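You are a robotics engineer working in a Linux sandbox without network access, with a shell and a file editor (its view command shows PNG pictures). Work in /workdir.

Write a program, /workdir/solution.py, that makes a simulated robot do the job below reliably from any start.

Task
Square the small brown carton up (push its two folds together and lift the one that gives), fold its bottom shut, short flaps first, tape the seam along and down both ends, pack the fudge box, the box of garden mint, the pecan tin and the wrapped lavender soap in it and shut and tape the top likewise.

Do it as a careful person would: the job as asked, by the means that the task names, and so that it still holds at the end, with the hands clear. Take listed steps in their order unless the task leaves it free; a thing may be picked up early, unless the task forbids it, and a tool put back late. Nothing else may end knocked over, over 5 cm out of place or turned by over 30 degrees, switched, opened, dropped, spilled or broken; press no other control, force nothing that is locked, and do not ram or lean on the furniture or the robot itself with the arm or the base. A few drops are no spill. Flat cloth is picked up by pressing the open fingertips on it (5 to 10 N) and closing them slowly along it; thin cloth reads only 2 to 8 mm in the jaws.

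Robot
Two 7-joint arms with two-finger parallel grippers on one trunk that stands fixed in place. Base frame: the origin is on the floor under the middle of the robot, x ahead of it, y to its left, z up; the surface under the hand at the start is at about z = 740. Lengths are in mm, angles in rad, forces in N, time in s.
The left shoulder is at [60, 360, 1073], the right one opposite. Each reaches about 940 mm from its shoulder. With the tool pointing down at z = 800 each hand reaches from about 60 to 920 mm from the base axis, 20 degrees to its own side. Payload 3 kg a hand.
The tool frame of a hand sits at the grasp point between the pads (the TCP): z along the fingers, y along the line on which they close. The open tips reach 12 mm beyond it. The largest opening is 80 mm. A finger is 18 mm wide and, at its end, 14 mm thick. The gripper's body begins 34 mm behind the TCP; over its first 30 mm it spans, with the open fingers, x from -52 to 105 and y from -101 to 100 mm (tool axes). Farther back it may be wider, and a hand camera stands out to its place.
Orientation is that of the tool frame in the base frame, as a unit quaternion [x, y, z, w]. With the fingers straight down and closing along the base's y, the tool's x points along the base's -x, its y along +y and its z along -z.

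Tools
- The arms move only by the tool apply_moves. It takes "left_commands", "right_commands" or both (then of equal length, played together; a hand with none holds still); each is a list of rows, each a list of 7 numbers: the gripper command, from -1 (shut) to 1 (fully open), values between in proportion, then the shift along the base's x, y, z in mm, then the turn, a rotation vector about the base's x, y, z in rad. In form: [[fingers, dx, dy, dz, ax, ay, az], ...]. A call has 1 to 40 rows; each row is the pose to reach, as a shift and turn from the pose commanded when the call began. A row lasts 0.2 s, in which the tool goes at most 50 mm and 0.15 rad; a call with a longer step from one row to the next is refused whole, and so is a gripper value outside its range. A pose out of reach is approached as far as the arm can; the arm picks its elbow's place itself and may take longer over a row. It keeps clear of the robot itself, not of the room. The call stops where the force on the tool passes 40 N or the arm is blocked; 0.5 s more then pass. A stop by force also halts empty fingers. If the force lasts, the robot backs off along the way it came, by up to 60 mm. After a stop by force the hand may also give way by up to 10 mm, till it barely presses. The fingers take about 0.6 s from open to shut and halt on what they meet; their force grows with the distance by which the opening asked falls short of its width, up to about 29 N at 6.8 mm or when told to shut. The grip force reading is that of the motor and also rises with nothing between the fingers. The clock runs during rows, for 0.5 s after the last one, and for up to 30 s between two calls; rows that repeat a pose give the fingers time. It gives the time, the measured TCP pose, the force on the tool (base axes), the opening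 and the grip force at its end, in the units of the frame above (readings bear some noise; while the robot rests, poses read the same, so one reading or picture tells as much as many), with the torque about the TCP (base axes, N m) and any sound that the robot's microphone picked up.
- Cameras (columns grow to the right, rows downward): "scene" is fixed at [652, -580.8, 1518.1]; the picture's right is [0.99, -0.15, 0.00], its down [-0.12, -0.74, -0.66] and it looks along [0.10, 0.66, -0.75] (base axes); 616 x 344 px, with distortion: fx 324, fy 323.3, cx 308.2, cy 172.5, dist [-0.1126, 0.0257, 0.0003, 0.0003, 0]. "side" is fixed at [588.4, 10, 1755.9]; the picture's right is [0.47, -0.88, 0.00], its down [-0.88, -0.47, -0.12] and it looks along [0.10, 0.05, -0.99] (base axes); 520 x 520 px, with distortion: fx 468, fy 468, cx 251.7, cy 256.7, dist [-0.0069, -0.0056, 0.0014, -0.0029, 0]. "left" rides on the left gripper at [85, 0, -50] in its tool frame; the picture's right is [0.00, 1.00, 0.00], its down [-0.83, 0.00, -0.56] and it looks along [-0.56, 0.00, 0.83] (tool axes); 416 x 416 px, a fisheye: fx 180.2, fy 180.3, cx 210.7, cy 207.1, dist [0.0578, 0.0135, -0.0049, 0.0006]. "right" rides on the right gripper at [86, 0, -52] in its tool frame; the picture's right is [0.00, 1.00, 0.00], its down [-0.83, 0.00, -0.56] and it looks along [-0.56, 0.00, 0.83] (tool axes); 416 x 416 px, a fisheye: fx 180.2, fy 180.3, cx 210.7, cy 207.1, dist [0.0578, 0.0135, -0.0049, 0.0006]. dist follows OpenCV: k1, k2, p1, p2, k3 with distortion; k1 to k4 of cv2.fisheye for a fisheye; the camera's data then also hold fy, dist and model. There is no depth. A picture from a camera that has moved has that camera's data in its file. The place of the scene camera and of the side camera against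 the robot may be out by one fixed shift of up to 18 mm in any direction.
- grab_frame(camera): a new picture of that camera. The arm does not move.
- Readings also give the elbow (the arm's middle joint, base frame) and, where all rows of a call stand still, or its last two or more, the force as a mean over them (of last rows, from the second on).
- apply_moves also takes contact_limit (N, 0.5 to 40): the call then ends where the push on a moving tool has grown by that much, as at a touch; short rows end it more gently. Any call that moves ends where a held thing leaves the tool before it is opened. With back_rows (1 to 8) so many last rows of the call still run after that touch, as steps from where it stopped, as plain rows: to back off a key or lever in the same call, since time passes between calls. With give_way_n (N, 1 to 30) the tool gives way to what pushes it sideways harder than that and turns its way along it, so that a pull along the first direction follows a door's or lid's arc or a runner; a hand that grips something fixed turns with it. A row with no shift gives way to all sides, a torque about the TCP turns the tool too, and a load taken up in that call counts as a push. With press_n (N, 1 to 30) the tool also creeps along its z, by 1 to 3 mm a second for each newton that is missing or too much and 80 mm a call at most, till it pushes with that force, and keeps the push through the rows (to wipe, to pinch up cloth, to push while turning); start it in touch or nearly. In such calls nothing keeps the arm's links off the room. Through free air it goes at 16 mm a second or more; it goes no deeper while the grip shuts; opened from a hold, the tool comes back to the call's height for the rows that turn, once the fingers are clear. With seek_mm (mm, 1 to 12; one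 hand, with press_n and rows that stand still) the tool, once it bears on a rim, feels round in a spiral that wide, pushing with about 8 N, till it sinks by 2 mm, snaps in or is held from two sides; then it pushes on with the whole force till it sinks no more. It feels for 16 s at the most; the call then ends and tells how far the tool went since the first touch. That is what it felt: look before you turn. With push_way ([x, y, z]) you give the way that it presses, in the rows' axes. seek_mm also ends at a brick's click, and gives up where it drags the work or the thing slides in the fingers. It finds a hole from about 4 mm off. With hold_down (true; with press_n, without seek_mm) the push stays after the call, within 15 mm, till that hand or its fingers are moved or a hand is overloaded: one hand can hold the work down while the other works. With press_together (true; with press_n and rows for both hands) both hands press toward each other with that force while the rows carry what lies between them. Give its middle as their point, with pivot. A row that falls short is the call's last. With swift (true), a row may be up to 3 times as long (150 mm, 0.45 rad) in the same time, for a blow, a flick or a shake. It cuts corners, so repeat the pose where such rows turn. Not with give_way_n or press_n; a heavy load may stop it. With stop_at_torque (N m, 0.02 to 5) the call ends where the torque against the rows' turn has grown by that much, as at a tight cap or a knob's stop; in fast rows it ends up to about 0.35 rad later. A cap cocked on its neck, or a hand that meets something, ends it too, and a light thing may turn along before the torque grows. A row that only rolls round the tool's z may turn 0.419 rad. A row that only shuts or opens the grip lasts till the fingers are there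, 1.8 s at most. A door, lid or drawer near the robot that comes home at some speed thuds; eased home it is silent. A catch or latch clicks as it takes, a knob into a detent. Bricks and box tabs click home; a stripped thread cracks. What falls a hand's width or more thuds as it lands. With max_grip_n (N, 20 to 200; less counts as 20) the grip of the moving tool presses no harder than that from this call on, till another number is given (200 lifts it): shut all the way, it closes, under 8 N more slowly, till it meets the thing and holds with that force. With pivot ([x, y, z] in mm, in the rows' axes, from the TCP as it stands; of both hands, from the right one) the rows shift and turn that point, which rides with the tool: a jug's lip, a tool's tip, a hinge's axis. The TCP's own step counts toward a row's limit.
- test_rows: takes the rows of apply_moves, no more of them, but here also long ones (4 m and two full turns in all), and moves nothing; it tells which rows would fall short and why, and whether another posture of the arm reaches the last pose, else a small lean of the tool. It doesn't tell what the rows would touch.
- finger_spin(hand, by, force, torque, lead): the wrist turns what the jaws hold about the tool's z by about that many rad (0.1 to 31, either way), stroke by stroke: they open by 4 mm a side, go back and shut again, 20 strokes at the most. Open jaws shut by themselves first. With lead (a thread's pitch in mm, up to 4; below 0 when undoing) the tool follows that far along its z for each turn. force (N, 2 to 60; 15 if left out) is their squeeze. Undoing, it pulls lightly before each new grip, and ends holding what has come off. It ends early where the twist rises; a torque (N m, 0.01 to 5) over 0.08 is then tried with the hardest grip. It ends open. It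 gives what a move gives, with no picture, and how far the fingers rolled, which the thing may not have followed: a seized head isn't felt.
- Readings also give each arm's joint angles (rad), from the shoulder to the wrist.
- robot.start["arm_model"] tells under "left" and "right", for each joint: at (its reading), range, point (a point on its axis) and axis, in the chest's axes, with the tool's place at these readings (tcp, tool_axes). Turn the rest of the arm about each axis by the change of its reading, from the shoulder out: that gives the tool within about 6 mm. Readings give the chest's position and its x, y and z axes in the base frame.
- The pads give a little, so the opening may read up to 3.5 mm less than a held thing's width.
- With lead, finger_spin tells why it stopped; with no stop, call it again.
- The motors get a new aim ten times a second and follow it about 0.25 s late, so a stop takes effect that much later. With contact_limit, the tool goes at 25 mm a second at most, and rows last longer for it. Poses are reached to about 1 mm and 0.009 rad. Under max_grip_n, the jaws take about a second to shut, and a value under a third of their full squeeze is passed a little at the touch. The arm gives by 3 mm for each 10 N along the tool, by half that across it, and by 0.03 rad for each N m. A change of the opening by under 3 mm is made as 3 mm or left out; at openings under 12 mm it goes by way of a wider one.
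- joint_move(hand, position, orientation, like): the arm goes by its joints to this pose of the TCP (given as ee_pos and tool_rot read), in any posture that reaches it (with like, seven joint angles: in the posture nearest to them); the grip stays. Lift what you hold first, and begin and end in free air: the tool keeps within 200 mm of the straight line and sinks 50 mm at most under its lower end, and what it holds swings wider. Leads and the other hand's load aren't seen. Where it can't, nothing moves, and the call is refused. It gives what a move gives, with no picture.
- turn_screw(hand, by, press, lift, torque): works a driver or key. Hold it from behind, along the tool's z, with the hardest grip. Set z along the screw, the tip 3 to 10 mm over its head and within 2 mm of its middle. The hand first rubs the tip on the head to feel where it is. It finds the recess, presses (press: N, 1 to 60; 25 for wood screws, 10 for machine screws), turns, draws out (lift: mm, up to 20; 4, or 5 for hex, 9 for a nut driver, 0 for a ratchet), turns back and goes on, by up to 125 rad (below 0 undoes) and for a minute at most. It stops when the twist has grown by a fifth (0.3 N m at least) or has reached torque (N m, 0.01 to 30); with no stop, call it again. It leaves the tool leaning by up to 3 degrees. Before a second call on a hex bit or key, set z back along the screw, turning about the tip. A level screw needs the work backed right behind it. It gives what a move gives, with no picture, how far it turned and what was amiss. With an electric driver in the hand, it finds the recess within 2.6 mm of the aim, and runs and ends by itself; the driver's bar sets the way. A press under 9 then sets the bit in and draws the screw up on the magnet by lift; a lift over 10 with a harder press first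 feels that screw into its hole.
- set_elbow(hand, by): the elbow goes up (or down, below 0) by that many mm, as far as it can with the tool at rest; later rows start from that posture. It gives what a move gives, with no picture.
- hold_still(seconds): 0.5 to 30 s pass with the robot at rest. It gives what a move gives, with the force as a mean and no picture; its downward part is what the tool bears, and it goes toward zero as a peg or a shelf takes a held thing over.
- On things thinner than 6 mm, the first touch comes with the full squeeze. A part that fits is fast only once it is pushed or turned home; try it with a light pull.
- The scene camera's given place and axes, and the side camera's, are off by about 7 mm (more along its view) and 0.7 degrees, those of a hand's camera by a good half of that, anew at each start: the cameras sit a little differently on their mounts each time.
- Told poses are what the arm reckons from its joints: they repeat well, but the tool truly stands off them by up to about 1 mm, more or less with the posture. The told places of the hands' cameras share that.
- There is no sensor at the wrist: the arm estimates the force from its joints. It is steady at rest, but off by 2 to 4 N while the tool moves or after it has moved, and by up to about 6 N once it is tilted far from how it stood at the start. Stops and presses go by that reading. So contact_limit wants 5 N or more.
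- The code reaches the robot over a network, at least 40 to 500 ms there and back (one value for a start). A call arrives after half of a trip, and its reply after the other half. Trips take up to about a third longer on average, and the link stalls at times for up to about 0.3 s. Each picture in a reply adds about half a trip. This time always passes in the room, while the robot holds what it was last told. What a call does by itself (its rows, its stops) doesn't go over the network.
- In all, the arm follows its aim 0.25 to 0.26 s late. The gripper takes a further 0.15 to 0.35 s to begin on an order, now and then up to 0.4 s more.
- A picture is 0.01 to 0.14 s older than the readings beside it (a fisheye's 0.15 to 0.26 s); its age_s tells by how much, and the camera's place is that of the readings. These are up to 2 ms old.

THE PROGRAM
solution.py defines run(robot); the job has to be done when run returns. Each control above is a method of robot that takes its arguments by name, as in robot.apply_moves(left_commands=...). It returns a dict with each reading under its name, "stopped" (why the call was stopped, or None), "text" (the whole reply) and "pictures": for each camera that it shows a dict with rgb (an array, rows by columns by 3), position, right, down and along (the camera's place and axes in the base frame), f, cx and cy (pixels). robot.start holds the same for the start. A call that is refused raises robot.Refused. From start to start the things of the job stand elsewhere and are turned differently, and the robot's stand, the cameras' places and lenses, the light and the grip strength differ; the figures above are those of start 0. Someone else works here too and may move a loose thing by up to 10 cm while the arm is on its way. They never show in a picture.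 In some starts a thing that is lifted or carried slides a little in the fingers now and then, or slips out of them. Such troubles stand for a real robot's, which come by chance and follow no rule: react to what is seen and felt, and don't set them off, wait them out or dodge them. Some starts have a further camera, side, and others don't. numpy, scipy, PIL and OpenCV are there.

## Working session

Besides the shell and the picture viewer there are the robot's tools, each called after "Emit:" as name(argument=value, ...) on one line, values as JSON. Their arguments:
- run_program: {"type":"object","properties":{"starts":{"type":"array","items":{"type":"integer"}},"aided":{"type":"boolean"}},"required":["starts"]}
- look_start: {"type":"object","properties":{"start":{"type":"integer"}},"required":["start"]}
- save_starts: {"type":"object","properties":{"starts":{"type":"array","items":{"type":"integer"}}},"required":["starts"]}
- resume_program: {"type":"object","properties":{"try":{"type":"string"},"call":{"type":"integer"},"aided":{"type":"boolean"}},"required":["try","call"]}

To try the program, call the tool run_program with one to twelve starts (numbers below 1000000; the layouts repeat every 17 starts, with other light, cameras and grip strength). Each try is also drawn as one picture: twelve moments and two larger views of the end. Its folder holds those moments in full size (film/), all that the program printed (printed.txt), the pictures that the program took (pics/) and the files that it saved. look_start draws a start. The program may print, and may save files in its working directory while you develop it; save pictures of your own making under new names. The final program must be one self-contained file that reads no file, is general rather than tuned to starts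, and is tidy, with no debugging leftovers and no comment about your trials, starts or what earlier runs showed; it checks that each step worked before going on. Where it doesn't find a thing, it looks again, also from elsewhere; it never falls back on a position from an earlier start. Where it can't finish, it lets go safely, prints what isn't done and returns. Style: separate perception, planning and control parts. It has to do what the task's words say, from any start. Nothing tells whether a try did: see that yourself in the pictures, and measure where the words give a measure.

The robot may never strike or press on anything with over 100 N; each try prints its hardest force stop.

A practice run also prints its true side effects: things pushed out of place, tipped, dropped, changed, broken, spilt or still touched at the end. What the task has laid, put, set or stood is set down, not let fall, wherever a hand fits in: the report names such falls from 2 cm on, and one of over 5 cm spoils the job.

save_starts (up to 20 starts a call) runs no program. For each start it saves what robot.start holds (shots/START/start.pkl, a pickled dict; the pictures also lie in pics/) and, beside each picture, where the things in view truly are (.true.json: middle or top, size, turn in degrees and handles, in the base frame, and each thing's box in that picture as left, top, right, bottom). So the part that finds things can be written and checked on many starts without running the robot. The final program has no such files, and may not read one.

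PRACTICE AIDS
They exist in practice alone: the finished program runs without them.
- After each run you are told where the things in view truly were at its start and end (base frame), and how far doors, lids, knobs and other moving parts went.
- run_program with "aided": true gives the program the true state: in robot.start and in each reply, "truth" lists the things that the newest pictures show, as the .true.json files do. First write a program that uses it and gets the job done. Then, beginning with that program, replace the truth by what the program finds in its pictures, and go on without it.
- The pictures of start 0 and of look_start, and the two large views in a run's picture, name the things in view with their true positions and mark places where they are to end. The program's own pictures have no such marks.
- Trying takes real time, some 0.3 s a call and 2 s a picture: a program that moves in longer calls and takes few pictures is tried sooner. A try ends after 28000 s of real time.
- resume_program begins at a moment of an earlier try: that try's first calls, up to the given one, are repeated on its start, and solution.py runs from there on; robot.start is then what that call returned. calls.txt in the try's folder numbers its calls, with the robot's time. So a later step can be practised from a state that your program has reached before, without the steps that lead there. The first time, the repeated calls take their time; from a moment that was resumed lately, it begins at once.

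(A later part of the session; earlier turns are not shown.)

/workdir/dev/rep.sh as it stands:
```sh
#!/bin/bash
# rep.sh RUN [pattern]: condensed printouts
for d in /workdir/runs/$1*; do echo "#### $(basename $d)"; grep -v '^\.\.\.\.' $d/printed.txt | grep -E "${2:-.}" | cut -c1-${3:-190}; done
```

Emit:
run_program(starts=[1,2,5,8,10,11,12,13,14,16], aided=true)

```text
start 1: the program ran to its end; ended at 613 s after 297 calls; force stops 0; side effects: none; picture: runs/079_start1/film.png
truly, at the start (base frame, mm): small brown carton middle [771.0, -168.0, 742.0], turned -99.0 degrees; fudge box middle [731.0, 179.0, 760.0], turned -87.0 degrees; small brown carton inside top [727.0, -161.0, 818.0], turned -99.0 degrees; box of garden mint middle [831.0, 184.0, 764.0], turned -87.0 degrees; pecan tin middle [736.0, 82.0, 763.0], turned -87.0 degrees; wrapped lavender soap middle [831.0, 87.0, 757.0], turned -87.0 degrees; small brown carton back bottom flap middle [660.0, -302.0, 751.0], turned to 0.0 degrees (shut 90.0, open 0.0); small brown carton front bottom flap middle [683.0, -154.0, 742.0], turned to 0.0 degrees (shut 90.0, open 0.0); small brown carton left bottom flap middle [692.0, -125.0, 748.0], turned to 0.0 degrees (shut 90.0, open 0.0); wooden gift tray middle [783.0, 137.0, 745.0], turned -87.0 degrees; small brown carton back wall middle [748.0, -316.0, 751.0], turned to 178.0 degrees (shut 90.0, open 0.0); small brown carton left wall middle [776.0, -138.0, 748.0], turned to 2.0 degrees (shut 90.0, open 0.0); lid middle [750.0, 510.0, 1010.0], turned 90.0 degrees; water bottle middle [750.0, 510.0, 906.0], turned 90.0 degrees; small brown carton back top flap middle [835.0, -330.0, 751.0], turned to 0.0 degrees (shut 90.0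, open 0.0); small brown carton front top flap middle [859.0, -182.0, 742.0], turned to 0.0 degrees (shut 90.0, open 0.0)
truly, at the end (base frame, mm): small brown carton middle [581.0, -120.0, 792.0], turned 72.0 degrees; fudge box middle [624.0, -130.0, 760.0], turned 163.0 degrees; small brown carton inside top [654.0, -143.0, 748.0], turned 72.0 degrees; box of garden mint middle [691.0, -150.0, 767.0], turned -108.0 degrees; pecan tin middle [690.0, -150.0, 806.0], turned -82.0 degrees; wrapped lavender soap middle [831.0, 87.0, 757.0], turned -87.0 degrees; small brown carton left top flap middle [623.0, -243.0, 877.0], turned to 0.1 degrees (shut 90.0, open 0.0); small brown carton front top flap middle [547.0, -109.0, 856.0], turned to -69.5 degrees (shut 90.0, open 0.0); small brown carton right top flap middle [688.0, -38.0, 877.0], turned to -1.5 degrees (shut 90.0, open 0.0); small brown carton back top flap middle [764.0, -172.0, 856.0], turned to -70.1 degrees (shut 90.0, open 0.0); small brown carton left wall middle [623.0, -243.0, 792.0], turned to 87.7 degrees (shut 90.0, open 0.0); small brown carton back wall middle [729.0, -161.0, 792.0], turned to 92.3 degrees (shut 90.0, open 0.0); small brown carton right wall middle [688.0, -39.0, 792.0], turned to 87.7 degrees (shut 90.0, open 0.0); small brown carton left bottom flap middle [633.0, -206.0, 746.0], turned to 89.9 degrees (shut 90.0, open 0.0); small brown carton front bottom flap middle [618.0, -132.0, 742.0], turned to 90.2 degrees (shut 90.0, open 0.0); small brown carton back bottom flap middle [693.0, -150.0, 742.0], turned to 90.2 degrees (shut 90.0, open 0.0)
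truly, parts that move: small brown carton back bottom flap turns from 90 (shut) to 0 (open) degrees: 0 at the start, -3 to 90.4 on the way, 90.2 at the end; small brown carton front bottom flap turns from 90 (shut) to 0 (open) degrees: 0 at the start, -3.1 to 90.3 on the way, 90.2 at the end; small brown carton left bottom flap turns from 90 (shut) to 0 (open) degrees: 0 at the start, 0 to 150.4 on the way, 89.9 at the end; small brown carton back wall turns from 90 (shut) to 0 (open) degrees: 178 at the start, 45 to 178 on the way, 92.3 at the end; small brown carton left wall turns from 90 (shut) to 0 (open) degrees: 2 at the start, 2 to 135 on the way, 87.7 at the end; small brown carton back top flap turns from 90 (shut) to 0 (open) degrees: 0 at the start, -122.5 to 1.8 on the way, -70.1 at the end; small brown carton front top flap turns from 90 (shut) to 0 (open) degrees: 0 at the start, -121.4 to 1.5 on the way, -69.5 at the end; small brown carton left top flap turns from 90 (shut) to 0 (open) degrees: 0 at the start, 0 to 1.2 on the way, 0.1 at the end
........................................................................................................................................................................................................................................................................................................................................................................................................................................................................................................................................................................................................................................................................................................................................................................................................................................................................................................................................................................................................................................................................................................................................................................................................................................................................................................................................................................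...........................................................................................................................................................................................................................................................................................................................................................................................................................................................................................................................................................................................................................................................................................................................................................................................................................................................................................................................................................................................................................................................................................................................................................................................................................

start 2: the program ran to its end; ended at 773 s after 328 calls; force stops 0; side effects: none; picture: runs/079_start2/film.png
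truly, at the start (base frame, mm): small brown carton middle [640.0, -72.0, 742.0], turned -86.0 degrees; fudge box middle [624.0, 131.0, 760.0], turned 70.0 degrees; small brown carton inside top [595.0, -75.0, 818.0], turned -86.0 degrees; box of garden mint middle [530.0, 165.0, 764.0], turned 70.0 degrees; pecan tin middle [657.0, 222.0, 763.0], turned 70.0 degrees; wrapped lavender soap middle [567.0, 254.0, 757.0], turned 70.0 degrees; wooden gift tray middle [592.0, 190.0, 745.0], turned 70.0 degrees; small brown carton back bottom flap middle [561.0, -227.0, 751.0], turned to 0.0 degrees (shut 90.0, open 0.0); small brown carton back wall middle [650.0, -221.0, 751.0], turned to 178.0 degrees (shut 90.0, open 0.0); small brown carton right bottom flap middle [567.0, -257.0, 744.0], turned to -0.0 degrees (shut 90.0, open 0.0); small brown carton right wall middle [652.0, -252.0, 744.0], turned to 2.0 degrees (shut 90.0, open 0.0); small brown carton front bottom flap middle [551.0, -78.0, 742.0], turned to 0.0 degrees (shut 90.0, open 0.0); lid middle [650.0, 560.0, 1010.0], turned 90.0 degrees; small brown carton left bottom flap middle [553.0, -47.0, 748.0], turned to 0.0 degrees (shut 90.0, open 0.0); small brown carton left wall middle [638.0, -42.0, 748.0], turned to 2.0 degrees (shut 90.0, open 0.0); small brown carton back top flap middle [738.0, -215.0, 751.0], turned to 0.0 degrees (shut 90.0, open 0.0)
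truly, at the end (base frame, mm): small brown carton middle [603.0, -201.0, 792.0], turned 160.0 degrees; fudge box middle [615.0, -158.0, 759.0], turned 69.0 degrees; box of garden mint middle [639.0, -89.0, 767.0], turned 160.0 degrees; pecan tin middle [640.0, -90.0, 806.0], turned 152.0 degrees; wrapped lavender soap middle [615.0, -153.0, 788.0], turned 160.0 degrees; small brown carton front top flap middle [616.0, -165.0, 843.0], turned to 90.3 degrees (shut 90.0, open 0.0); small brown carton back top flap middle [637.0, -91.0, 843.0], turned to 90.3 degrees (shut 90.0, open 0.0); small brown carton right top flap middle [563.0, -103.0, 839.0], turned to 90.8 degrees (shut 90.0, open 0.0); small brown carton left top flap middle [691.0, -153.0, 839.0], turned to 90.2 degrees (shut 90.0, open 0.0); small brown carton back wall middle [651.0, -55.0, 792.0], turned to 92.2 degrees (shut 90.0, open 0.0); small brown carton right wall middle [526.0, -91.0, 792.0], turned to 87.8 degrees (shut 90.0, open 0.0); small brown carton left wall middle [727.0, -165.0, 792.0], turned to 87.8 degrees (shut 90.0, open 0.0); small brown carton front bottom flap middle [616.0, -165.0, 742.0], turned to 90.0 degrees (shut 90.0, open 0.0); small brown carton back bottom flap middle [637.0, -91.0, 742.0], turned to 90.0 degrees (shut 90.0, open 0.0); small brown carton left bottom flap middle [691.0, -153.0, 745.0], turned to 89.7 degrees (shut 90.0, open 0.0); wooden gift tray middle [592.0, 190.0, 745.0], turned 70.0 degrees
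truly, parts that move: small brown carton back bottom flap turns from 90 (shut) to 0 (open) degrees: 0 at the start, -1.5 to 90.3 on the way, 90 at the end; small brown carton back wall turns from 90 (shut) to 0 (open) degrees: 178 at the start, 45 to 178 on the way, 92.2 at the end; small brown carton right bottom flap turns from 90 (shut) to 0 (open) degrees: -0 at the start, -0 to 148.9 on the way, 89.7 at the end; small brown carton right wall turns from 90 (shut) to 0 (open) degrees: 2 at the start, 2 to 135 on the way, 87.8 at the end; small brown carton front bottom flap turns from 90 (shut) to 0 (open) degrees: 0 at the start, -1.4 to 90.3 on the way, 90 at the end; small brown carton left bottom flap turns from 90 (shut) to 0 (open) degrees: 0 at the start, 0 to 150.2 on the way, 89.7 at the end; small brown carton left wall turns from 90 (shut) to 0 (open) degrees: 2 at the start, 2 to 135 on the way, 87.8 at the end; small brown carton back top flap turns from 90 (shut) to 0 (open) degrees: 0 at the start, -123.3 to 90.3 on the way, 90.3 at the end
...........................................................................................................................................................................................................................................................................................................................................................................................................................................................................................................................................................................................................................................................................................................................................................................................................................................................................................................................................................................................................................................................................................................................................................................................................................................................................................................................................................................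........................................................................................................................................................................................................................................................................................................................................................................................................................................................................................................................................................................................................................................................................................................................................................................................................................................................................................................................................................................................................................................................................................................................................................................................................................

start 5: the program ran to its end; ended at 148 s after 66 calls; force stops 1, the hardest at 47 N; side effects: none; picture: runs/079_start5/film.png
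truly, at the start (base frame, mm): small brown carton middle [612.0, -3.0, 742.0], turned -59.0 degrees; fudge box middle [712.0, 317.0, 760.0], turned 138.0 degrees; small brown carton inside top [573.0, -26.0, 818.0], turned -59.0 degrees; box of garden mint middle [644.0, 243.0, 764.0], turned 138.0 degrees; pecan tin middle [640.0, 382.0, 763.0], turned 138.0 degrees; wrapped lavender soap middle [576.0, 312.0, 757.0], turned 138.0 degrees; lid middle [650.0, 660.0, 1010.0], turned 90.0 degrees; small brown carton back bottom flap middle [612.0, -177.0, 751.0], turned to 0.0 degrees (shut 90.0, open 0.0); small brown carton front bottom flap middle [535.0, -48.0, 742.0], turned to 0.0 degrees (shut 90.0, open 0.0); small brown carton left bottom flap middle [523.0, -20.0, 748.0], turned to 0.0 degrees (shut 90.0, open 0.0); small brown carton right bottom flap middle [631.0, -201.0, 744.0], turned to -0.0 degrees (shut 90.0, open 0.0); small brown carton back wall middle [688.0, -131.0, 751.0], turned to 178.0 degrees (shut 90.0, open 0.0); small brown carton left wall middle [596.0, 23.0, 748.0], turned to 2.0 degrees (shut 90.0, open 0.0); wooden gift tray middle [645.0, 310.0, 745.0], turned 138.0 degrees; water bottle middle [650.0, 660.0, 906.0], turned 90.0 degrees; small brown carton back top flap middle [765.0, -86.0, 751.0], turned to 0.0 degrees (shut 90.0, open 0.0)
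truly, at the end (base frame, mm): small brown carton middle [556.0, -98.0, 866.0], turned -81.0 degrees; fudge box middle [712.0, 317.0, 760.0], turned 138.0 degrees; small brown carton inside top [632.0, -86.0, 911.0], turned -81.0 degrees; box of garden mint middle [644.0, 243.0, 764.0], turned 138.0 degrees; pecan tin middle [640.0, 382.0, 763.0], turned 138.0 degrees; wrapped lavender soap middle [576.0, 312.0, 757.0], turned 138.0 degrees; small brown carton left bottom flap middle [618.0, -4.0, 947.0], turned to 28.6 degrees (shut 90.0, open 0.0); small brown carton right bottom flap middle [647.0, -178.0, 947.0], turned to 28.9 degrees (shut 90.0, open 0.0); small brown carton back bottom flap middle [717.0, -83.0, 954.0], turned to -12.2 degrees (shut 90.0, open 0.0); small brown carton front bottom flap middle [548.0, -99.0, 954.0], turned to -13.0 degrees (shut 90.0, open 0.0); small brown carton left wall middle [617.0, 14.0, 866.0], turned to 86.0 degrees (shut 90.0, open 0.0); small brown carton right wall middle [649.0, -197.0, 866.0], turned to 86.0 degrees (shut 90.0, open 0.0); small brown carton back wall middle [710.0, -85.0, 866.0], turned to 94.0 degrees (shut 90.0, open 0.0); small brown carton left top flap middle [617.0, 14.0, 782.0], turned to 0.0 degrees (shut 90.0, open 0.0); small brown carton right top flap middle [649.0, -197.0, 782.0], turned to 0.0 degrees (shut 90.0, open 0.0); blue tape gun middle [694.0, -335.0, 769.0], turned 5.0 degrees
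truly, parts that move: small brown carton back bottom flap turns from 90 (shut) to 0 (open) degrees: 0 at the start, -13.2 to 0.4 on the way, -12.2 at the end; small brown carton front bottom flap turns from 90 (shut) to 0 (open) degrees: 0 at the start, -13 to 0 on the way, -13 at the end; small brown carton left bottom flap turns from 90 (shut) to 0 (open) degrees: 0 at the start, 0 to 57 on the way, 28.6 at the end; small brown carton right bottom flap turns from 90 (shut) to 0 (open) degrees: -0 at the start, -0 to 58.1 on the way, 28.9 at the end; small brown carton back wall turns from 90 (shut) to 0 (open) degrees: 178 at the start, 45 to 178 on the way, 94 at the end; small brown carton left wall turns from 90 (shut) to 0 (open) degrees: 2 at the start, 2 to 135 on the way, 86 at the end; small brown carton back top flap turns from 90 (shut) to 0 (open) degrees: 0 at the start, -0.9 to 2.8 on the way, 1.2 at the end; small brown carton left top flap turns from 90 (shut) to 0 (open) degrees: 0 at the start, 0 to 0 on the way, 0 at the end
.........................................................................................................................................................................................................................................................................................................................................................................................................................................................................................................................................................................................................................................................................................................................................................................................................................................................................................................................................................................................................................................................................................................................................................................................................................................................................................................................................................................................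..........................................................................................................................................................................................................................................................................................................................................................................................................................................................................................................................................................................................................................................................................................................................................................................................................................................................................................................................................................................................................................................................................................................................................................................................................

start 8: the program ran to its end; ended at 595 s after 274 calls; force stops 0; side effects: none; picture: runs/079_start8/film.png
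truly, at the start (base frame, mm): small brown carton middle [624.0, -102.0, 742.0], turned -88.0 degrees; fudge box middle [643.0, 136.0, 760.0], turned 53.0 degrees; small brown carton inside top [579.0, -103.0, 818.0], turned -88.0 degrees; box of garden mint middle [564.0, 197.0, 764.0], turned 53.0 degrees; pecan tin middle [702.0, 213.0, 763.0], turned 53.0 degrees; wrapped lavender soap middle [626.0, 271.0, 757.0], turned 53.0 degrees; small brown carton front bottom flap middle [535.0, -104.0, 742.0], turned to 0.0 degrees (shut 90.0, open 0.0); small brown carton left bottom flap middle [538.0, -74.0, 748.0], turned to 0.0 degrees (shut 90.0, open 0.0); small brown carton back bottom flap middle [539.0, -254.0, 751.0], turned to 0.0 degrees (shut 90.0, open 0.0); wooden gift tray middle [631.0, 202.0, 745.0], turned 53.0 degrees; small brown carton left wall middle [623.0, -71.0, 748.0], turned to 2.0 degrees (shut 90.0, open 0.0); small brown carton back wall middle [628.0, -251.0, 751.0], turned to 178.0 degrees (shut 90.0, open 0.0); small brown carton right bottom flap middle [543.0, -284.0, 744.0], turned to -0.0 degrees (shut 90.0, open 0.0); small brown carton right wall middle [628.0, -282.0, 744.0], turned to 2.0 degrees (shut 90.0, open 0.0); small brown carton left top flap middle [708.0, -69.0, 748.0], turned to 0.0 degrees (shut 90.0, open 0.0); small brown carton front top flap middle [712.0, -99.0, 742.0], turned to 0.0 degrees (shut 90.0, open 0.0)
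truly, at the end (base frame, mm): small brown carton middle [552.0, -82.0, 792.0], turned 72.0 degrees; fudge box middle [596.0, -94.0, 760.0], turned -17.0 degrees; small brown carton inside top [626.0, -105.0, 748.0], turned 72.0 degrees; box of garden mint middle [641.0, 157.0, 764.0], turned 54.0 degrees; pecan tin middle [702.0, 213.0, 763.0], turned 53.0 degrees; wrapped lavender soap middle [626.0, 271.0, 757.0], turned 53.0 degrees; small brown carton left top flap middle [595.0, -204.0, 877.0], turned to 0.0 degrees (shut 90.0, open 0.0); small brown carton right top flap middle [659.0, 0.0, 877.0], turned to 0.0 degrees (shut 90.0, open 0.0); small brown carton front top flap middle [518.0, -71.0, 856.0], turned to -70.1 degrees (shut 90.0, open 0.0); small brown carton back top flap middle [735.0, -133.0, 856.0], turned to -69.7 degrees (shut 90.0, open 0.0); small brown carton left wall middle [595.0, -204.0, 792.0], turned to 87.5 degrees (shut 90.0, open 0.0); small brown carton back wall middle [701.0, -122.0, 792.0], turned to 92.5 degrees (shut 90.0, open 0.0); small brown carton right wall middle [659.0, 0.0, 792.0], turned to 87.5 degrees (shut 90.0, open 0.0); small brown carton left bottom flap middle [604.0, -167.0, 746.0], turned to 89.9 degrees (shut 90.0, open 0.0); small brown carton front bottom flap middle [589.0, -93.0, 742.0], turned to 90.1 degrees (shut 90.0, open 0.0); small brown carton back bottom flap middle [664.0, -110.0, 742.0], turned to 90.2 degrees (shut 90.0, open 0.0)
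truly, parts that move: small brown carton front bottom flap turns from 90 (shut) to 0 (open) degrees: 0 at the start, -1.3 to 90.2 on the way, 90.1 at the end; small brown carton left bottom flap turns from 90 (shut) to 0 (open) degrees: 0 at the start, 0 to 149.6 on the way, 89.9 at the end; small brown carton back bottom flap turns from 90 (shut) to 0 (open) degrees: 0 at the start, -1.4 to 90.3 on the way, 90.2 at the end; small brown carton left wall turns from 90 (shut) to 0 (open) degrees: 2 at the start, 2 to 135 on the way, 87.5 at the end; small brown carton back wall turns from 90 (shut) to 0 (open) degrees: 178 at the start, 45 to 178 on the way, 92.5 at the end; small brown carton right bottom flap turns from 90 (shut) to 0 (open) degrees: -0 at the start, -0 to 148.5 on the way, 89.9 at the end; small brown carton right wall turns from 90 (shut) to 0 (open) degrees: 2 at the start, 2 to 135 on the way, 87.5 at the end; small brown carton left top flap turns from 90 (shut) to 0 (open) degrees: 0 at the start, -1.6 to 0 on the way, 0 at the end
...............................................................................................................................................................................................................................................................................................................................................................................................................................................................................................................................................................................................................................................................................................................................................................................................................................................................................................................................................................................................................................................................................................................................................................................................................................................................................................................................................................................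....................................................................................................................................................................................................................................................................................................................................................................................................................................................................................................................................................................................................................................................................................................................................................................................................................................................................................................................................................................................................................................................................................................................................................................................................................

start 10: the program ran to its end; ended at 797 s after 327 calls; force stops 1, the hardest at 40 N; side effects: cp gun on the floor; picture: runs/079_start10/film.png
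truly, at the start (base frame, mm): small brown carton middle [616.0, -111.0, 742.0], turned -98.0 degrees; fudge box middle [689.0, 176.0, 760.0], turned 115.0 degrees; small brown carton inside top [572.0, -105.0, 818.0], turned -98.0 degrees; box of garden mint middle [599.0, 133.0, 764.0], turned 115.0 degrees; pecan tin middle [648.0, 263.0, 763.0], turned 115.0 degrees; wrapped lavender soap middle [562.0, 223.0, 757.0], turned 115.0 degrees; small brown carton back wall middle [596.0, -259.0, 751.0], turned to 178.0 degrees (shut 90.0, open 0.0); small brown carton back top flap middle [684.0, -271.0, 751.0], turned to 0.0 degrees (shut 90.0, open 0.0); small brown carton front top flap middle [704.0, -123.0, 742.0], turned to 0.0 degrees (shut 90.0, open 0.0); small brown carton left wall middle [620.0, -81.0, 748.0], turned to 2.0 degrees (shut 90.0, open 0.0); small brown carton back bottom flap middle [508.0, -247.0, 751.0], turned to 0.0 degrees (shut 90.0, open 0.0); small brown carton left top flap middle [705.0, -92.0, 748.0], turned to 0.0 degrees (shut 90.0, open 0.0); wooden gift tray middle [625.0, 195.0, 745.0], turned 115.0 degrees; small brown carton front bottom flap middle [528.0, -99.0, 742.0], turned to 0.0 degrees (shut 90.0, open 0.0); small brown carton left bottom flap middle [536.0, -70.0, 748.0], turned to 0.0 degrees (shut 90.0, open 0.0); blue tape gun middle [684.0, -480.0, 769.0], turned -1.0 degrees
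truly, at the end (base frame, mm): small brown carton middle [601.0, -202.0, 792.0], turned 161.0 degrees; fudge box middle [614.0, -155.0, 759.0], turned 69.0 degrees; small brown carton inside top [627.0, -130.0, 748.0], turned 161.0 degrees; box of garden mint middle [640.0, -86.0, 767.0], turned -20.0 degrees; pecan tin middle [639.0, -88.0, 806.0], turned -170.0 degrees; wrapped lavender soap middle [614.0, -153.0, 788.0], turned 160.0 degrees; small brown carton left top flap middle [688.0, -153.0, 839.0], turned to 90.0 degrees (shut 90.0, open 0.0); small brown carton back top flap middle [634.0, -91.0, 843.0], turned to 90.3 degrees (shut 90.0, open 0.0); small brown carton front top flap middle [614.0, -166.0, 843.0], turned to 90.3 degrees (shut 90.0, open 0.0); small brown carton right top flap middle [560.0, -105.0, 839.0], turned to 90.0 degrees (shut 90.0, open 0.0); small brown carton left wall middle [725.0, -164.0, 792.0], turned to 87.5 degrees (shut 90.0, open 0.0); small brown carton back wall middle [647.0, -55.0, 792.0], turned to 92.5 degrees (shut 90.0, open 0.0); small brown carton left bottom flap middle [688.0, -153.0, 745.0], turned to 89.7 degrees (shut 90.0, open 0.0); small brown carton right wall middle [523.0, -93.0, 792.0], turned to 87.5 degrees (shut 90.0, open 0.0); small brown carton back bottom flap middle [634.0, -91.0, 742.0], turned to 90.0 degrees (shut 90.0, open 0.0); small brown carton front bottom flap middle [614.0, -166.0, 742.0], turned to 90.0 degrees (shut 90.0, open 0.0)
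truly, parts that move: small brown carton back wall turns from 90 (shut) to 0 (open) degrees: 178 at the start, 45 to 178 on the way, 92.5 at the end; small brown carton back top flap turns from 90 (shut) to 0 (open) degrees: 0 at the start, -121.7 to 90.3 on the way, 90.3 at the end; small brown carton front top flap turns from 90 (shut) to 0 (open) degrees: 0 at the start, -122.6 to 90.3 on the way, 90.3 at the end; small brown carton left wall turns from 90 (shut) to 0 (open) degrees: 2 at the start, 2 to 135 on the way, 87.5 at the end; small brown carton back bottom flap turns from 90 (shut) to 0 (open) degrees: 0 at the start, -1.5 to 90.3 on the way, 90 at the end; small brown carton left top flap turns from 90 (shut) to 0 (open) degrees: 0 at the start, -0.1 to 148.8 on the way, 90 at the end; small brown carton front bottom flap turns from 90 (shut) to 0 (open) degrees: 0 at the start, -1.5 to 90.2 on the way, 90 at the end; small brown carton left bottom flap turns from 90 (shut) to 0 (open) degrees: 0 at the start, 0 to 149.5 on the way, 89.7 at the end
......................................................................................................................................................................................................................................................................................................................................................................................................................................................................................................................................................................................................................................................................................................................................................................................................................................................................................................................................................................................................................................................................................................................................................................................................................................................................................................................................................................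.............................................................................................................................................................................................................................................................................................................................................................................................................................................................................................................................................................................................................................................................................................................................................................................................................................................................................................................................................................................................................................................................................................................................................................................................................................

start 11: the program ran to its end; ended at 960 s after 395 calls; force stops 0; side effects: none; picture: runs/079_start11/film.png
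truly, at the start (base frame, mm): small brown carton middle [706.0, -170.0, 742.0], turned -70.0 degrees; fudge box middle [727.0, 101.0, 760.0], turned 79.0 degrees; small brown carton inside top [664.0, -185.0, 818.0], turned -70.0 degrees; box of garden mint middle [629.0, 119.0, 764.0], turned 79.0 degrees; pecan tin middle [745.0, 196.0, 763.0], turned 79.0 degrees; wrapped lavender soap middle [652.0, 214.0, 757.0], turned 79.0 degrees; wooden gift tray middle [686.0, 154.0, 745.0], turned 79.0 degrees; lid middle [700.0, 510.0, 1010.0], turned 90.0 degrees; water bottle middle [700.0, 510.0, 906.0], turned 90.0 degrees; small brown carton back bottom flap middle [673.0, -341.0, 751.0], turned to 0.0 degrees (shut 90.0, open 0.0); small brown carton front bottom flap middle [622.0, -200.0, 742.0], turned to 0.0 degrees (shut 90.0, open 0.0); small brown carton left bottom flap middle [616.0, -170.0, 748.0], turned to 0.0 degrees (shut 90.0, open 0.0); small brown carton right bottom flap middle [686.0, -368.0, 744.0], turned to -0.0 degrees (shut 90.0, open 0.0); small brown carton back wall middle [756.0, -311.0, 751.0], turned to 178.0 degrees (shut 90.0, open 0.0); small brown carton left wall middle [696.0, -142.0, 748.0], turned to 2.0 degrees (shut 90.0, open 0.0); fish oil capsule middle [420.0, 513.0, 810.0], turned 2.0 degrees
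truly, at the end (base frame, mm): small brown carton middle [611.0, -220.0, 792.0], turned 159.0 degrees; fudge box middle [623.0, -178.0, 759.0], turned 69.0 degrees; small brown carton inside top [638.0, -148.0, 748.0], turned 159.0 degrees; box of garden mint middle [650.0, -110.0, 767.0], turned 160.0 degrees; pecan tin middle [651.0, -110.0, 806.0], turned 162.0 degrees; wrapped lavender soap middle [625.0, -174.0, 788.0], turned 158.0 degrees; small brown carton front top flap middle [625.0, -184.0, 843.0], turned to 90.3 degrees (shut 90.0, open 0.0); small brown carton back top flap middle [646.0, -110.0, 843.0], turned to 90.3 degrees (shut 90.0, open 0.0); small brown carton right top flap middle [572.0, -121.0, 839.0], turned to 90.2 degrees (shut 90.0, open 0.0); small brown carton left top flap middle [699.0, -173.0, 839.0], turned to 90.1 degrees (shut 90.0, open 0.0); small brown carton back wall middle [660.0, -74.0, 792.0], turned to 92.5 degrees (shut 90.0, open 0.0); small brown carton right wall middle [536.0, -109.0, 792.0], turned to 87.5 degrees (shut 90.0, open 0.0); small brown carton left wall middle [735.0, -185.0, 792.0], turned to 87.5 degrees (shut 90.0, open 0.0); small brown carton front bottom flap middle [625.0, -184.0, 742.0], turned to 90.0 degrees (shut 90.0, open 0.0); small brown carton back bottom flap middle [646.0, -110.0, 742.0], turned to 90.0 degrees (shut 90.0, open 0.0); small brown carton left bottom flap middle [699.0, -173.0, 745.0], turned to 89.7 degrees (shut 90.0, open 0.0)
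truly, parts that move: small brown carton back bottom flap turns from 90 (shut) to 0 (open) degrees: 0 at the start, -1.4 to 90.3 on the way, 90 at the end; small brown carton front bottom flap turns from 90 (shut) to 0 (open) degrees: 0 at the start, -1.5 to 90.3 on the way, 90 at the end; small brown carton left bottom flap turns from 90 (shut) to 0 (open) degrees: 0 at the start, 0 to 149.1 on the way, 89.7 at the end; small brown carton right bottom flap turns from 90 (shut) to 0 (open) degrees: -0 at the start, -0 to 149.4 on the way, 89.7 at the end; small brown carton back wall turns from 90 (shut) to 0 (open) degrees: 178 at the start, 45 to 178 on the way, 92.5 at the end; small brown carton left wall turns from 90 (shut) to 0 (open) degrees: 2 at the start, 2 to 135 on the way, 87.5 at the end; small brown carton left top flap turns from 90 (shut) to 0 (open) degrees: 0 at the start, 0 to 148.9 on the way, 90.1 at the end; small brown carton front top flap turns from 90 (shut) to 0 (open) degrees: 0 at the start, -122.4 to 90.3 on the way, 90.3 at the end
.....................................................................................................................................................................................................................................................................................................................................................................................................................................................................................................................................................................................................................................................................................................................................................................................................................................................................................................................................................................................................................................................................................................................................................................................................................................................................................................................................................................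..............................................................................................................................................................................................................................................................................................................................................................................................................................................................................................................................................................................................................................................................................................................................................................................................................................................................................................................................................................................................................................................................................................................................................................................................................................

start 12: the program ran to its end; ended at 147 s after 66 calls; force stops 0; side effects: none; picture: runs/079_start12/film.png
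truly, at the start (base frame, mm): small brown carton middle [733.0, -117.0, 742.0], turned -74.0 degrees; fudge box middle [725.0, 216.0, 760.0], turned -117.0 degrees; small brown carton inside top [690.0, -130.0, 818.0], turned -74.0 degrees; box of garden mint middle [814.0, 170.0, 764.0], turned -117.0 degrees; pecan tin middle [681.0, 130.0, 763.0], turned -117.0 degrees; wrapped lavender soap middle [765.0, 86.0, 757.0], turned -117.0 degrees; small brown carton left bottom flap middle [643.0, -112.0, 748.0], turned to 0.0 degrees (shut 90.0, open 0.0); small brown carton front bottom flap middle [647.0, -142.0, 742.0], turned to 0.0 degrees (shut 90.0, open 0.0); small brown carton back bottom flap middle [688.0, -286.0, 751.0], turned to 0.0 degrees (shut 90.0, open 0.0); wooden gift tray middle [749.0, 153.0, 745.0], turned -117.0 degrees; small brown carton right bottom flap middle [700.0, -314.0, 744.0], turned to -0.0 degrees (shut 90.0, open 0.0); small brown carton left wall middle [725.0, -88.0, 748.0], turned to 2.0 degrees (shut 90.0, open 0.0); small brown carton back wall middle [774.0, -262.0, 751.0], turned to 178.0 degrees (shut 90.0, open 0.0); fish oil capsule middle [520.0, 513.0, 810.0], turned 2.0 degrees; small brown carton right wall middle [782.0, -291.0, 744.0], turned to 2.0 degrees (shut 90.0, open 0.0); pill dish middle [520.0, 530.0, 810.0], turned 0.0 degrees
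truly, at the end (base frame, mm): small brown carton middle [701.0, -196.0, 742.0], turned -93.0 degrees; fudge box middle [725.0, 216.0, 760.0], turned -117.0 degrees; small brown carton inside top [656.0, -194.0, 818.0], turned -93.0 degrees; box of garden mint middle [814.0, 170.0, 764.0], turned -117.0 degrees; pecan tin middle [681.0, 130.0, 763.0], turned -117.0 degrees; wrapped lavender soap middle [765.0, 86.0, 757.0], turned -117.0 degrees; small brown carton back bottom flap middle [611.0, -217.0, 893.0], turned to 0.0 degrees (shut 90.0, open 0.0); small brown carton back wall middle [700.0, -221.0, 893.0], turned to 99.8 degrees (shut 90.0, open 0.0); small brown carton back top flap middle [788.0, -225.0, 893.0], turned to 0.0 degrees (shut 90.0, open 0.0); small brown carton left bottom flap middle [620.0, -98.0, 818.0], turned to 0.0 degrees (shut 90.0, open 0.0); small brown carton right bottom flap middle [611.0, -311.0, 817.0], turned to -0.0 degrees (shut 90.0, open 0.0); small brown carton right wall middle [695.0, -315.0, 817.0], turned to 80.2 degrees (shut 90.0, open 0.0); small brown carton left wall middle [705.0, -101.0, 818.0], turned to 80.2 degrees (shut 90.0, open 0.0); small brown carton right top flap middle [780.0, -319.0, 817.0], turned to -0.0 degrees (shut 90.0, open 0.0); small brown carton left top flap middle [790.0, -105.0, 818.0], turned to 0.0 degrees (shut 90.0, open 0.0); small brown carton front bottom flap middle [612.0, -192.0, 742.0], turned to 0.0 degrees (shut 90.0, open 0.0)
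truly, parts that move: small brown carton left bottom flap turns from 90 (shut) to 0 (open) degrees: 0 at the start, 0 to 0 on the way, 0 at the end; small brown carton front bottom flap turns from 90 (shut) to 0 (open) degrees: 0 at the start, 0 to 0 on the way, 0 at the end; small brown carton back bottom flap turns from 90 (shut) to 0 (open) degrees: 0 at the start, 0 to 0 on the way, 0 at the end; small brown carton right bottom flap turns from 90 (shut) to 0 (open) degrees: -0 at the start, -0 to -0 on the way, -0 at the end; small brown carton left wall turns from 90 (shut) to 0 (open) degrees: 2 at the start, 2 to 135 on the way, 80.2 at the end; small brown carton back wall turns from 90 (shut) to 0 (open) degrees: 178 at the start, 45 to 178 on the way, 99.8 at the end; small brown carton right wall turns from 90 (shut) to 0 (open) degrees: 2 at the start, 2 to 135 on the way, 80.2 at the end; small brown carton left top flap turns from 90 (shut) to 0 (open) degrees: 0 at the start, 0 to 0 on the way, 0 at the end
................................................................................................................................................................................................................................................................................................................................................................................................................................................................................................................................................................................................................................................................................................................................................................................................................................................................................................................................................................................................................................................................................................................................................................................................................................................................................................................................................................................................................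...................................................................................................................................................................................................................................................................................................................................................................................................................................................................................................................................................................................................................................................................................................................................................................................................................................................................................................................................................................................................................................................................................................................................................................................

start 13: the program ran to its end; ended at 813 s after 324 calls; force stops 0; side effects: none; picture: runs/079_start13/film.png
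truly, at the start (base frame, mm): fudge box middle [572.0, 120.0, 760.0], turned -10.0 degrees; small brown carton inside top [700.0, -105.0, 818.0], turned -118.0 degrees; box of garden mint middle [590.0, 218.0, 764.0], turned -10.0 degrees; pecan tin middle [667.0, 102.0, 763.0], turned -10.0 degrees; wrapped lavender soap middle [684.0, 196.0, 757.0], turned -10.0 degrees; wooden gift tray middle [625.0, 161.0, 745.0], turned -10.0 degrees; small brown carton back wall middle [670.0, -259.0, 751.0], turned to 178.0 degrees (shut 90.0, open 0.0); small brown carton back bottom flap middle [591.0, -217.0, 751.0], turned to 0.0 degrees (shut 90.0, open 0.0); small brown carton right wall middle [655.0, -285.0, 744.0], turned to 2.0 degrees (shut 90.0, open 0.0); small brown carton right bottom flap middle [580.0, -246.0, 744.0], turned to -0.0 degrees (shut 90.0, open 0.0); small brown carton back top flap middle [748.0, -300.0, 751.0], turned to 0.0 degrees (shut 90.0, open 0.0); small brown carton right top flap middle [731.0, -325.0, 744.0], turned to -0.0 degrees (shut 90.0, open 0.0); water bottle middle [700.0, 510.0, 906.0], turned 90.0 degrees; small brown carton front bottom flap middle [660.0, -85.0, 742.0], turned to 0.0 degrees (shut 90.0, open 0.0); small brown carton left wall middle [753.0, -99.0, 748.0], turned to 2.0 degrees (shut 90.0, open 0.0); small brown carton left bottom flap middle [678.0, -60.0, 748.0], turned to 0.0 degrees (shut 90.0, open 0.0)
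truly, at the end (base frame, mm): small brown carton middle [611.0, -217.0, 792.0], turned 160.0 degrees; fudge box middle [625.0, -171.0, 759.0], turned 71.0 degrees; small brown carton inside top [638.0, -145.0, 748.0], turned 160.0 degrees; box of garden mint middle [648.0, -107.0, 767.0], turned -20.0 degrees; pecan tin middle [649.0, -105.0, 806.0], turned 82.0 degrees; wrapped lavender soap middle [624.0, -173.0, 788.0], turned -20.0 degrees; small brown carton front top flap middle [625.0, -181.0, 843.0], turned to 90.3 degrees (shut 90.0, open 0.0); small brown carton back top flap middle [646.0, -107.0, 843.0], turned to 90.3 degrees (shut 90.0, open 0.0); small brown carton right top flap middle [571.0, -119.0, 839.0], turned to 90.2 degrees (shut 90.0, open 0.0); small brown carton left top flap middle [699.0, -169.0, 839.0], turned to 90.0 degrees (shut 90.0, open 0.0); small brown carton back wall middle [659.0, -71.0, 792.0], turned to 92.5 degrees (shut 90.0, open 0.0); small brown carton right wall middle [535.0, -107.0, 792.0], turned to 87.5 degrees (shut 90.0, open 0.0); small brown carton left wall middle [735.0, -181.0, 792.0], turned to 87.5 degrees (shut 90.0, open 0.0); small brown carton front bottom flap middle [625.0, -181.0, 742.0], turned to 90.0 degrees (shut 90.0, open 0.0); small brown carton back bottom flap middle [646.0, -107.0, 742.0], turned to 90.0 degrees (shut 90.0, open 0.0); small brown carton left bottom flap middle [699.0, -169.0, 745.0], turned to 89.7 degrees (shut 90.0, open 0.0)
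truly, parts that move: small brown carton back wall turns from 90 (shut) to 0 (open) degrees: 178 at the start, 45 to 178 on the way, 92.5 at the end; small brown carton back bottom flap turns from 90 (shut) to 0 (open) degrees: 0 at the start, -1.5 to 90.3 on the way, 90 at the end; small brown carton right wall turns from 90 (shut) to 0 (open) degrees: 2 at the start, 2 to 135 on the way, 87.5 at the end; small brown carton right bottom flap turns from 90 (shut) to 0 (open) degrees: -0 at the start, -0 to 148.8 on the way, 89.7 at the end; small brown carton back top flap turns from 90 (shut) to 0 (open) degrees: 0 at the start, -122.7 to 90.3 on the way, 90.3 at the end; small brown carton right top flap turns from 90 (shut) to 0 (open) degrees: -0 at the start, -1.3 to 149.1 on the way, 90.2 at the end; small brown carton front bottom flap turns from 90 (shut) to 0 (open) degrees: 0 at the start, -1.5 to 90.2 on the way, 90 at the end; small brown carton left wall turns from 90 (shut) to 0 (open) degrees: 2 at the start, 2 to 135 on the way, 87.5 at the end
.........................................................................................................................................................................................................................................................................................................................................................................................................................................................................................................................................................................................................................................................................................................................................................................................................................................................................................................................................................................................................................................................................................................................................................................................................................................................................................................................................................................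..........................................................................................................................................................................................................................................................................................................................................................................................................................................................................................................................................................................................................................................................................................................................................................................................................................................................................................................................................................................................................................................................................................................................................................................................................................

start 14: the program ran to its end; ended at 686 s after 378 calls; force stops 0; side effects: none; picture: runs/079_start14/film.png
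truly, at the start (base frame, mm): small brown carton middle [649.0, -68.0, 742.0], turned -99.0 degrees; fudge box middle [535.0, 125.0, 760.0], turned 6.0 degrees; small brown carton inside top [604.0, -61.0, 818.0], turned -99.0 degrees; box of garden mint middle [524.0, 225.0, 764.0], turned 6.0 degrees; pecan tin middle [632.0, 136.0, 763.0], turned 6.0 degrees; wrapped lavender soap middle [621.0, 230.0, 757.0], turned 6.0 degrees; lid middle [650.0, 560.0, 1010.0], turned 90.0 degrees; small brown carton back wall middle [626.0, -216.0, 751.0], turned to 178.0 degrees (shut 90.0, open 0.0); water bottle middle [650.0, 560.0, 906.0], turned 90.0 degrees; small brown carton back bottom flap middle [538.0, -203.0, 751.0], turned to 0.0 degrees (shut 90.0, open 0.0); small brown carton back top flap middle [713.0, -230.0, 751.0], turned to 0.0 degrees (shut 90.0, open 0.0); wooden gift tray middle [575.0, 180.0, 745.0], turned 6.0 degrees; small brown carton front bottom flap middle [561.0, -55.0, 742.0], turned to 0.0 degrees (shut 90.0, open 0.0); small brown carton left wall middle [653.0, -39.0, 748.0], turned to 2.0 degrees (shut 90.0, open 0.0); small brown carton front top flap middle [736.0, -82.0, 742.0], turned to 0.0 degrees (shut 90.0, open 0.0); small brown carton left bottom flap middle [569.0, -25.0, 748.0], turned to 0.0 degrees (shut 90.0, open 0.0)
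truly, at the end (base frame, mm): small brown carton middle [548.0, -121.0, 792.0], turned 89.0 degrees; fudge box middle [595.0, -119.0, 760.0], turned -2.0 degrees; small brown carton inside top [625.0, -123.0, 748.0], turned 89.0 degrees; box of garden mint middle [523.0, 187.0, 764.0], turned 6.0 degrees; pecan tin middle [632.0, 136.0, 763.0], turned 6.0 degrees; wrapped lavender soap middle [621.0, 230.0, 757.0], turned 6.0 degrees; small brown carton left top flap middle [623.0, -226.0, 877.0], turned to 0.1 degrees (shut 90.0, open 0.0); small brown carton right top flap middle [627.0, -13.0, 877.0], turned to -0.1 degrees (shut 90.0, open 0.0); small brown carton front top flap middle [512.0, -120.0, 856.0], turned to -70.2 degrees (shut 90.0, open 0.0); small brown carton back top flap middle [737.0, -119.0, 857.0], turned to -69.3 degrees (shut 90.0, open 0.0); small brown carton left wall middle [623.0, -226.0, 792.0], turned to 87.7 degrees (shut 90.0, open 0.0); small brown carton back wall middle [702.0, -118.0, 792.0], turned to 92.3 degrees (shut 90.0, open 0.0); small brown carton right wall middle [627.0, -13.0, 792.0], turned to 87.7 degrees (shut 90.0, open 0.0); small brown carton left bottom flap middle [622.0, -188.0, 746.0], turned to 89.9 degrees (shut 90.0, open 0.0); small brown carton front bottom flap middle [586.0, -122.0, 742.0], turned to 90.2 degrees (shut 90.0, open 0.0); small brown carton back bottom flap middle [664.0, -117.0, 742.0], turned to 90.2 degrees (shut 90.0, open 0.0)
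truly, parts that move: small brown carton back wall turns from 90 (shut) to 0 (open) degrees: 178 at the start, 45 to 178 on the way, 92.3 at the end; small brown carton back bottom flap turns from 90 (shut) to 0 (open) degrees: 0 at the start, -1.6 to 90.3 on the way, 90.2 at the end; small brown carton back top flap turns from 90 (shut) to 0 (open) degrees: 0 at the start, -121.4 to 2.4 on the way, -69.3 at the end; small brown carton front bottom flap turns from 90 (shut) to 0 (open) degrees: 0 at the start, -1.5 to 90.3 on the way, 90.2 at the end; small brown carton left wall turns from 90 (shut) to 0 (open) degrees: 2 at the start, 2 to 135 on the way, 87.7 at the end; small brown carton front top flap turns from 90 (shut) to 0 (open) degrees: 0 at the start, -123.1 to 1.4 on the way, -70.2 at the end; small brown carton left bottom flap turns from 90 (shut) to 0 (open) degrees: 0 at the start, 0 to 150.2 on the way, 89.9 at the end; small brown carton left top flap turns from 90 (shut) to 0 (open) degrees: 0 at the start, 0 to 0.8 on the way, 0.1 at the end
......................................................................................................................................................................................................................................................................................................................................................................................................................................................................................................................................................................................................................................................................................................................................................................................................................................................................................................................................................................................................................................................................................................................................................................................................................................................................................................................................................................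.............................................................................................................................................................................................................................................................................................................................................................................................................................................................................................................................................................................................................................................................................................................................................................................................................................................................................................................................................................................................................................................................................................................................................................................................................................

start 16: the program ran to its end; ended at 973 s after 396 calls; force stops 0; side effects: none; picture: runs/079_start16/film.png
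truly, at the start (base frame, mm): small brown carton middle [607.0, -87.0, 742.0], turned -6.0 degrees; fudge box middle [634.0, 135.0, 760.0], turned 46.0 degrees; small brown carton inside top [602.0, -131.0, 818.0], turned -6.0 degrees; box of garden mint middle [562.0, 204.0, 764.0], turned 46.0 degrees; pecan tin middle [701.0, 205.0, 763.0], turned 46.0 degrees; wrapped lavender soap middle [633.0, 271.0, 757.0], turned 46.0 degrees; small brown carton left bottom flap middle [568.0, -168.0, 748.0], turned to 0.0 degrees (shut 90.0, open 0.0); small brown carton front bottom flap middle [597.0, -175.0, 742.0], turned to 0.0 degrees (shut 90.0, open 0.0); wooden gift tray middle [629.0, 202.0, 745.0], turned 46.0 degrees; small brown carton left wall middle [577.0, -84.0, 748.0], turned to 2.0 degrees (shut 90.0, open 0.0); small brown carton back bottom flap middle [746.0, -191.0, 751.0], turned to 0.0 degrees (shut 90.0, open 0.0); small brown carton back wall middle [756.0, -102.0, 751.0], turned to 178.0 degrees (shut 90.0, open 0.0); small brown carton left top flap middle [586.0, 1.0, 748.0], turned to 0.0 degrees (shut 90.0, open 0.0); lid middle [650.0, 560.0, 1010.0], turned 90.0 degrees; small brown carton front top flap middle [616.0, 2.0, 742.0], turned to 0.0 degrees (shut 90.0, open 0.0); water bottle middle [650.0, 560.0, 906.0], turned 90.0 degrees
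truly, at the end (base frame, mm): small brown carton middle [594.0, -208.0, 792.0], turned 160.0 degrees; fudge box middle [613.0, -160.0, 759.0], turned -111.0 degrees; small brown carton inside top [621.0, -136.0, 748.0], turned 160.0 degrees; box of garden mint middle [633.0, -98.0, 767.0], turned 159.0 degrees; pecan tin middle [633.0, -98.0, 806.0], turned 129.0 degrees; wrapped lavender soap middle [607.0, -161.0, 788.0], turned 159.0 degrees; small brown carton back top flap middle [633.0, -85.0, 872.0], turned to 41.6 degrees (shut 90.0, open 0.0); small brown carton front top flap middle [603.0, -184.0, 872.0], turned to 40.9 degrees (shut 90.0, open 0.0); small brown carton right top flap middle [554.0, -109.0, 839.0], turned to 90.0 degrees (shut 90.0, open 0.0); blue tape gun middle [771.0, -289.0, 789.0], turned -169.0 degrees; small brown carton right wall middle [518.0, -97.0, 792.0], turned to 87.6 degrees (shut 90.0, open 0.0); small brown carton left top flap middle [682.0, -160.0, 839.0], turned to 90.0 degrees (shut 90.0, open 0.0); small brown carton back wall middle [641.0, -61.0, 792.0], turned to 92.4 degrees (shut 90.0, open 0.0); small brown carton left wall middle [718.0, -171.0, 792.0], turned to 87.6 degrees (shut 90.0, open 0.0); small brown carton back bottom flap middle [628.0, -97.0, 742.0], turned to 90.0 degrees (shut 90.0, open 0.0); small brown carton front bottom flap middle [607.0, -172.0, 742.0], turned to 90.0 degrees (shut 90.0, open 0.0)
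truly, parts that move: small brown carton left bottom flap turns from 90 (shut) to 0 (open) degrees: 0 at the start, 0 to 148.9 on the way, 89.7 at the end; small brown carton front bottom flap turns from 90 (shut) to 0 (open) degrees: 0 at the start, -1.5 to 90.3 on the way, 90 at the end; small brown carton left wall turns from 90 (shut) to 0 (open) degrees: 2 at the start, 2 to 135 on the way, 87.6 at the end; small brown carton back bottom flap turns from 90 (shut) to 0 (open) degrees: 0 at the start, -1.5 to 90.3 on the way, 90 at the end; small brown carton back wall turns from 90 (shut) to 0 (open) degrees: 178 at the start, 45 to 178 on the way, 92.4 at the end; small brown carton left top flap turns from 90 (shut) to 0 (open) degrees: 0 at the start, -1.5 to 148.7 on the way, 90 at the end; small brown carton front top flap turns from 90 (shut) to 0 (open) degrees: 0 at the start, -121.9 to 89.8 on the way, 40.9 at the end; small brown carton back top flap turns from 90 (shut) to 0 (open) degrees: 0 at the start, -121.5 to 90.3 on the way, 41.6 at the end
......................................................................................................................................................................................................................................................................................................................................................................................................................................................................................................................................................................................................................................................................................................................................................................................................................................................................................................................................................................................................................................................................................................................................................................................................................................................................................................................................................................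.............................................................................................................................................................................................................................................................................................................................................................................................................................................................................................................................................................................................................................................................................................................................................................................................................................................................................................................................................................................................................................................................................................................................................................................................................................
```

```bash
cd /workdir; dev/rep.sh 079 'FAIL|anew|TAPE|== end|SLID|Trace|Error' 170
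```

```text
#### 079_start1
    #88 tape gun in hand [-34.9  16.8  -3.9] w22.0 SLID
    #90 tape gun in hand [-34.2  20.   -3.6] w22.6 SLID
    #96 tape gun in hand [-34.9  16.4  -3.1] w22.0 SLID
  TAPE #118 [1.0, 1.0, 1.0] laps(687,-169,-10) c88 F[95, 97, 90, 90] a0.78
Starting the step anew: a hand could not reach its place.
Starting the step anew: a hand could not reach its place.
Starting the step anew: a hand could not reach its place.
Starting the step anew: a hand could not reach its place.
FAILED it does not get into the carton
#### 079_start10
    #93 tape gun in hand [-30.7  19.5  -3. ] w22.9 SLID
    #98 tape gun in hand [-31.3  16.9  -2.3] w22.1 SLID
  TAPE #118 [1.0, 1.0, 1.0] laps(629,-130,-15) c87 F[98, 98, 89, 89] a0.71
    #234 der soap in hand [-22.6  -0.5  13.4] w49.7 SLID
Starting the step anew: stopped in row 12 (right hand): the held thing left the tool; the commanded pose is now the measured one.
FAILED stopped in row 6 (right hand): the force on the tool passed its limit at 40 N (the readings are from after the stop) (hand on the other arm); the commanded pose is
#### 079_start11
    #90 tape gun in hand [-30.1  19.7  -1.7] w23.1 SLID
    #96 tape gun in hand [-32.6  16.3  -2.1] w22.4 SLID
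  TAPE #114 [1.0, 1.0, 1.0] laps(632,-139,-21) c88 F[99, 99, 90, 90] a0.73
Starting the step anew: the fudge box is not to be seen from close by.
Starting the step anew: the fudge box is not to be seen from close by.
    #365 tape gun in hand [-31.5  20.3  -2.2] w23.5 SLID
    #371 tape gun in hand [-32.8  16.6  -1.2] w22.4 SLID
  TAPE #391 [1.0, 1.0, 1.0] ight(635,-144,-22) c93 F[90, 90, 90, 90] a0.69
== end #395 t960
#### 079_start12
Starting the step anew: a hand could not reach its place.
Starting the step anew: a hand could not reach its place.
Starting the step anew: a hand could not reach its place.
FAILED the carton does not come out as it should
#### 079_start13
    #93 tape gun in hand [-29.2  19.8  -1.6] w22.9 SLID
    #97 tape gun in hand [-30.6  16.8  -1.9] w22.0 SLID
  TAPE #114 [1.0, 1.0, 1.0] laps(634,-143,-19) c87 F[98, 98, 89, 90] a0.79
  TAPE #320 [1.0, 1.0, 1.0] ight(635,-143,-20) c93 F[90, 90, 90, 90] a0.71
== end #324 t812
#### 079_start14
  TAPE #136 [1.0, 1.0, 1.0] laps(635,-122,-12) c87 F[100, 99, 89, 89] a0.61
Starting the step anew: the fudge box is not to be seen from close by.
Starting the step anew: the fudge box is not to be seen from close by.
Starting the step anew: the fudge box is not to be seen from close by.
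Starting the step anew: the box of garden mint is not between the fingers.
Starting the step anew: stopped in row 2 (left hand): the force on the tool changed by as much as was asked; the commanded pose now lies on the row's line, as far along a
Starting the step anew: stopped in row 2 (left hand): the force on the tool changed by as much as was asked; the commanded pose now lies on the row's line, as far along a
Starting the step anew: stopped in row 2 (left hand): the force on the tool changed by as much as was asked; the commanded pose now lies on the row's line, as far along a
FAILED it does not get into the carton
#### 079_start16
    #98 tape gun in hand [-32.5  19.6  -2.7] w22.8 SLID
    #104 tape gun in hand [-34.4  16.8  -2.1] w22.1 SLID
  TAPE #126 [1.0, 1.0, 1.0] laps(637,-132,-10) c88 F[98, 97, 89, 89] a0.76
Starting the step anew: stopped in row 2 (left hand): the force on the tool changed by as much as was asked; the commanded pose now lies on the row's line, as far along a
Starting the step anew: a hand could not reach its place.
    #277 den mint in hand [-11.7  -0.5  23.8] w69.9 SLID
Starting the step anew: stopped in row 10 (right hand): the held thing left the tool; the commanded pose is now the measured one.
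FAILED a hand could not reach its place
#### 079_start2
    #95 tape gun in hand [-31.   19.6  -2.5] w23.1 SLID
    #100 tape gun in hand [-33.1  17.3  -2. ] w22.1 SLID
  TAPE #118 [1.0, 1.0, 1.0] laps(625,-128,-20) c88 F[100, 99, 89, 89] a0.74
    #190 den mint in hand [-10.7  -0.2  20. ] w70.0 SLID
    #300 tape gun in hand [-31.8  18.8  -1.9] w22.8 SLID
  TAPE #324 [1.0, 1.0, 1.0] ight(627,-129,-21) c93 F[88, 89, 89, 90] a0.69
== end #328 t772
#### 079_start5
Starting the step anew: stopped in row 16 (left hand): the force on the tool passed its limit at 47 N (the readings are from after the stop) (hand on the other arm); the 
FAILED the carton is not to be seen
#### 079_start8
    #91 tape gun in hand [-28.6  19.4  -1.6] w23.1 SLID
    #96 tape gun in hand [-30.8  17.6  -1.4] w22.1 SLID
  TAPE #113 [1.0, 1.0, 1.0] laps(620,-134,-19) c87 F[97, 97, 90, 90] a0.80
Starting the step anew: a hand could not reach its place.
Starting the step anew: a hand could not reach its place.
Starting the step anew: the box of garden mint is not between the fingers.
Starting the step anew: stopped in row 2 (left hand): the force on the tool changed by as much as was asked; the commanded pose now lies on the row's line, as far along a
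FAILED it does not get into the carton
```

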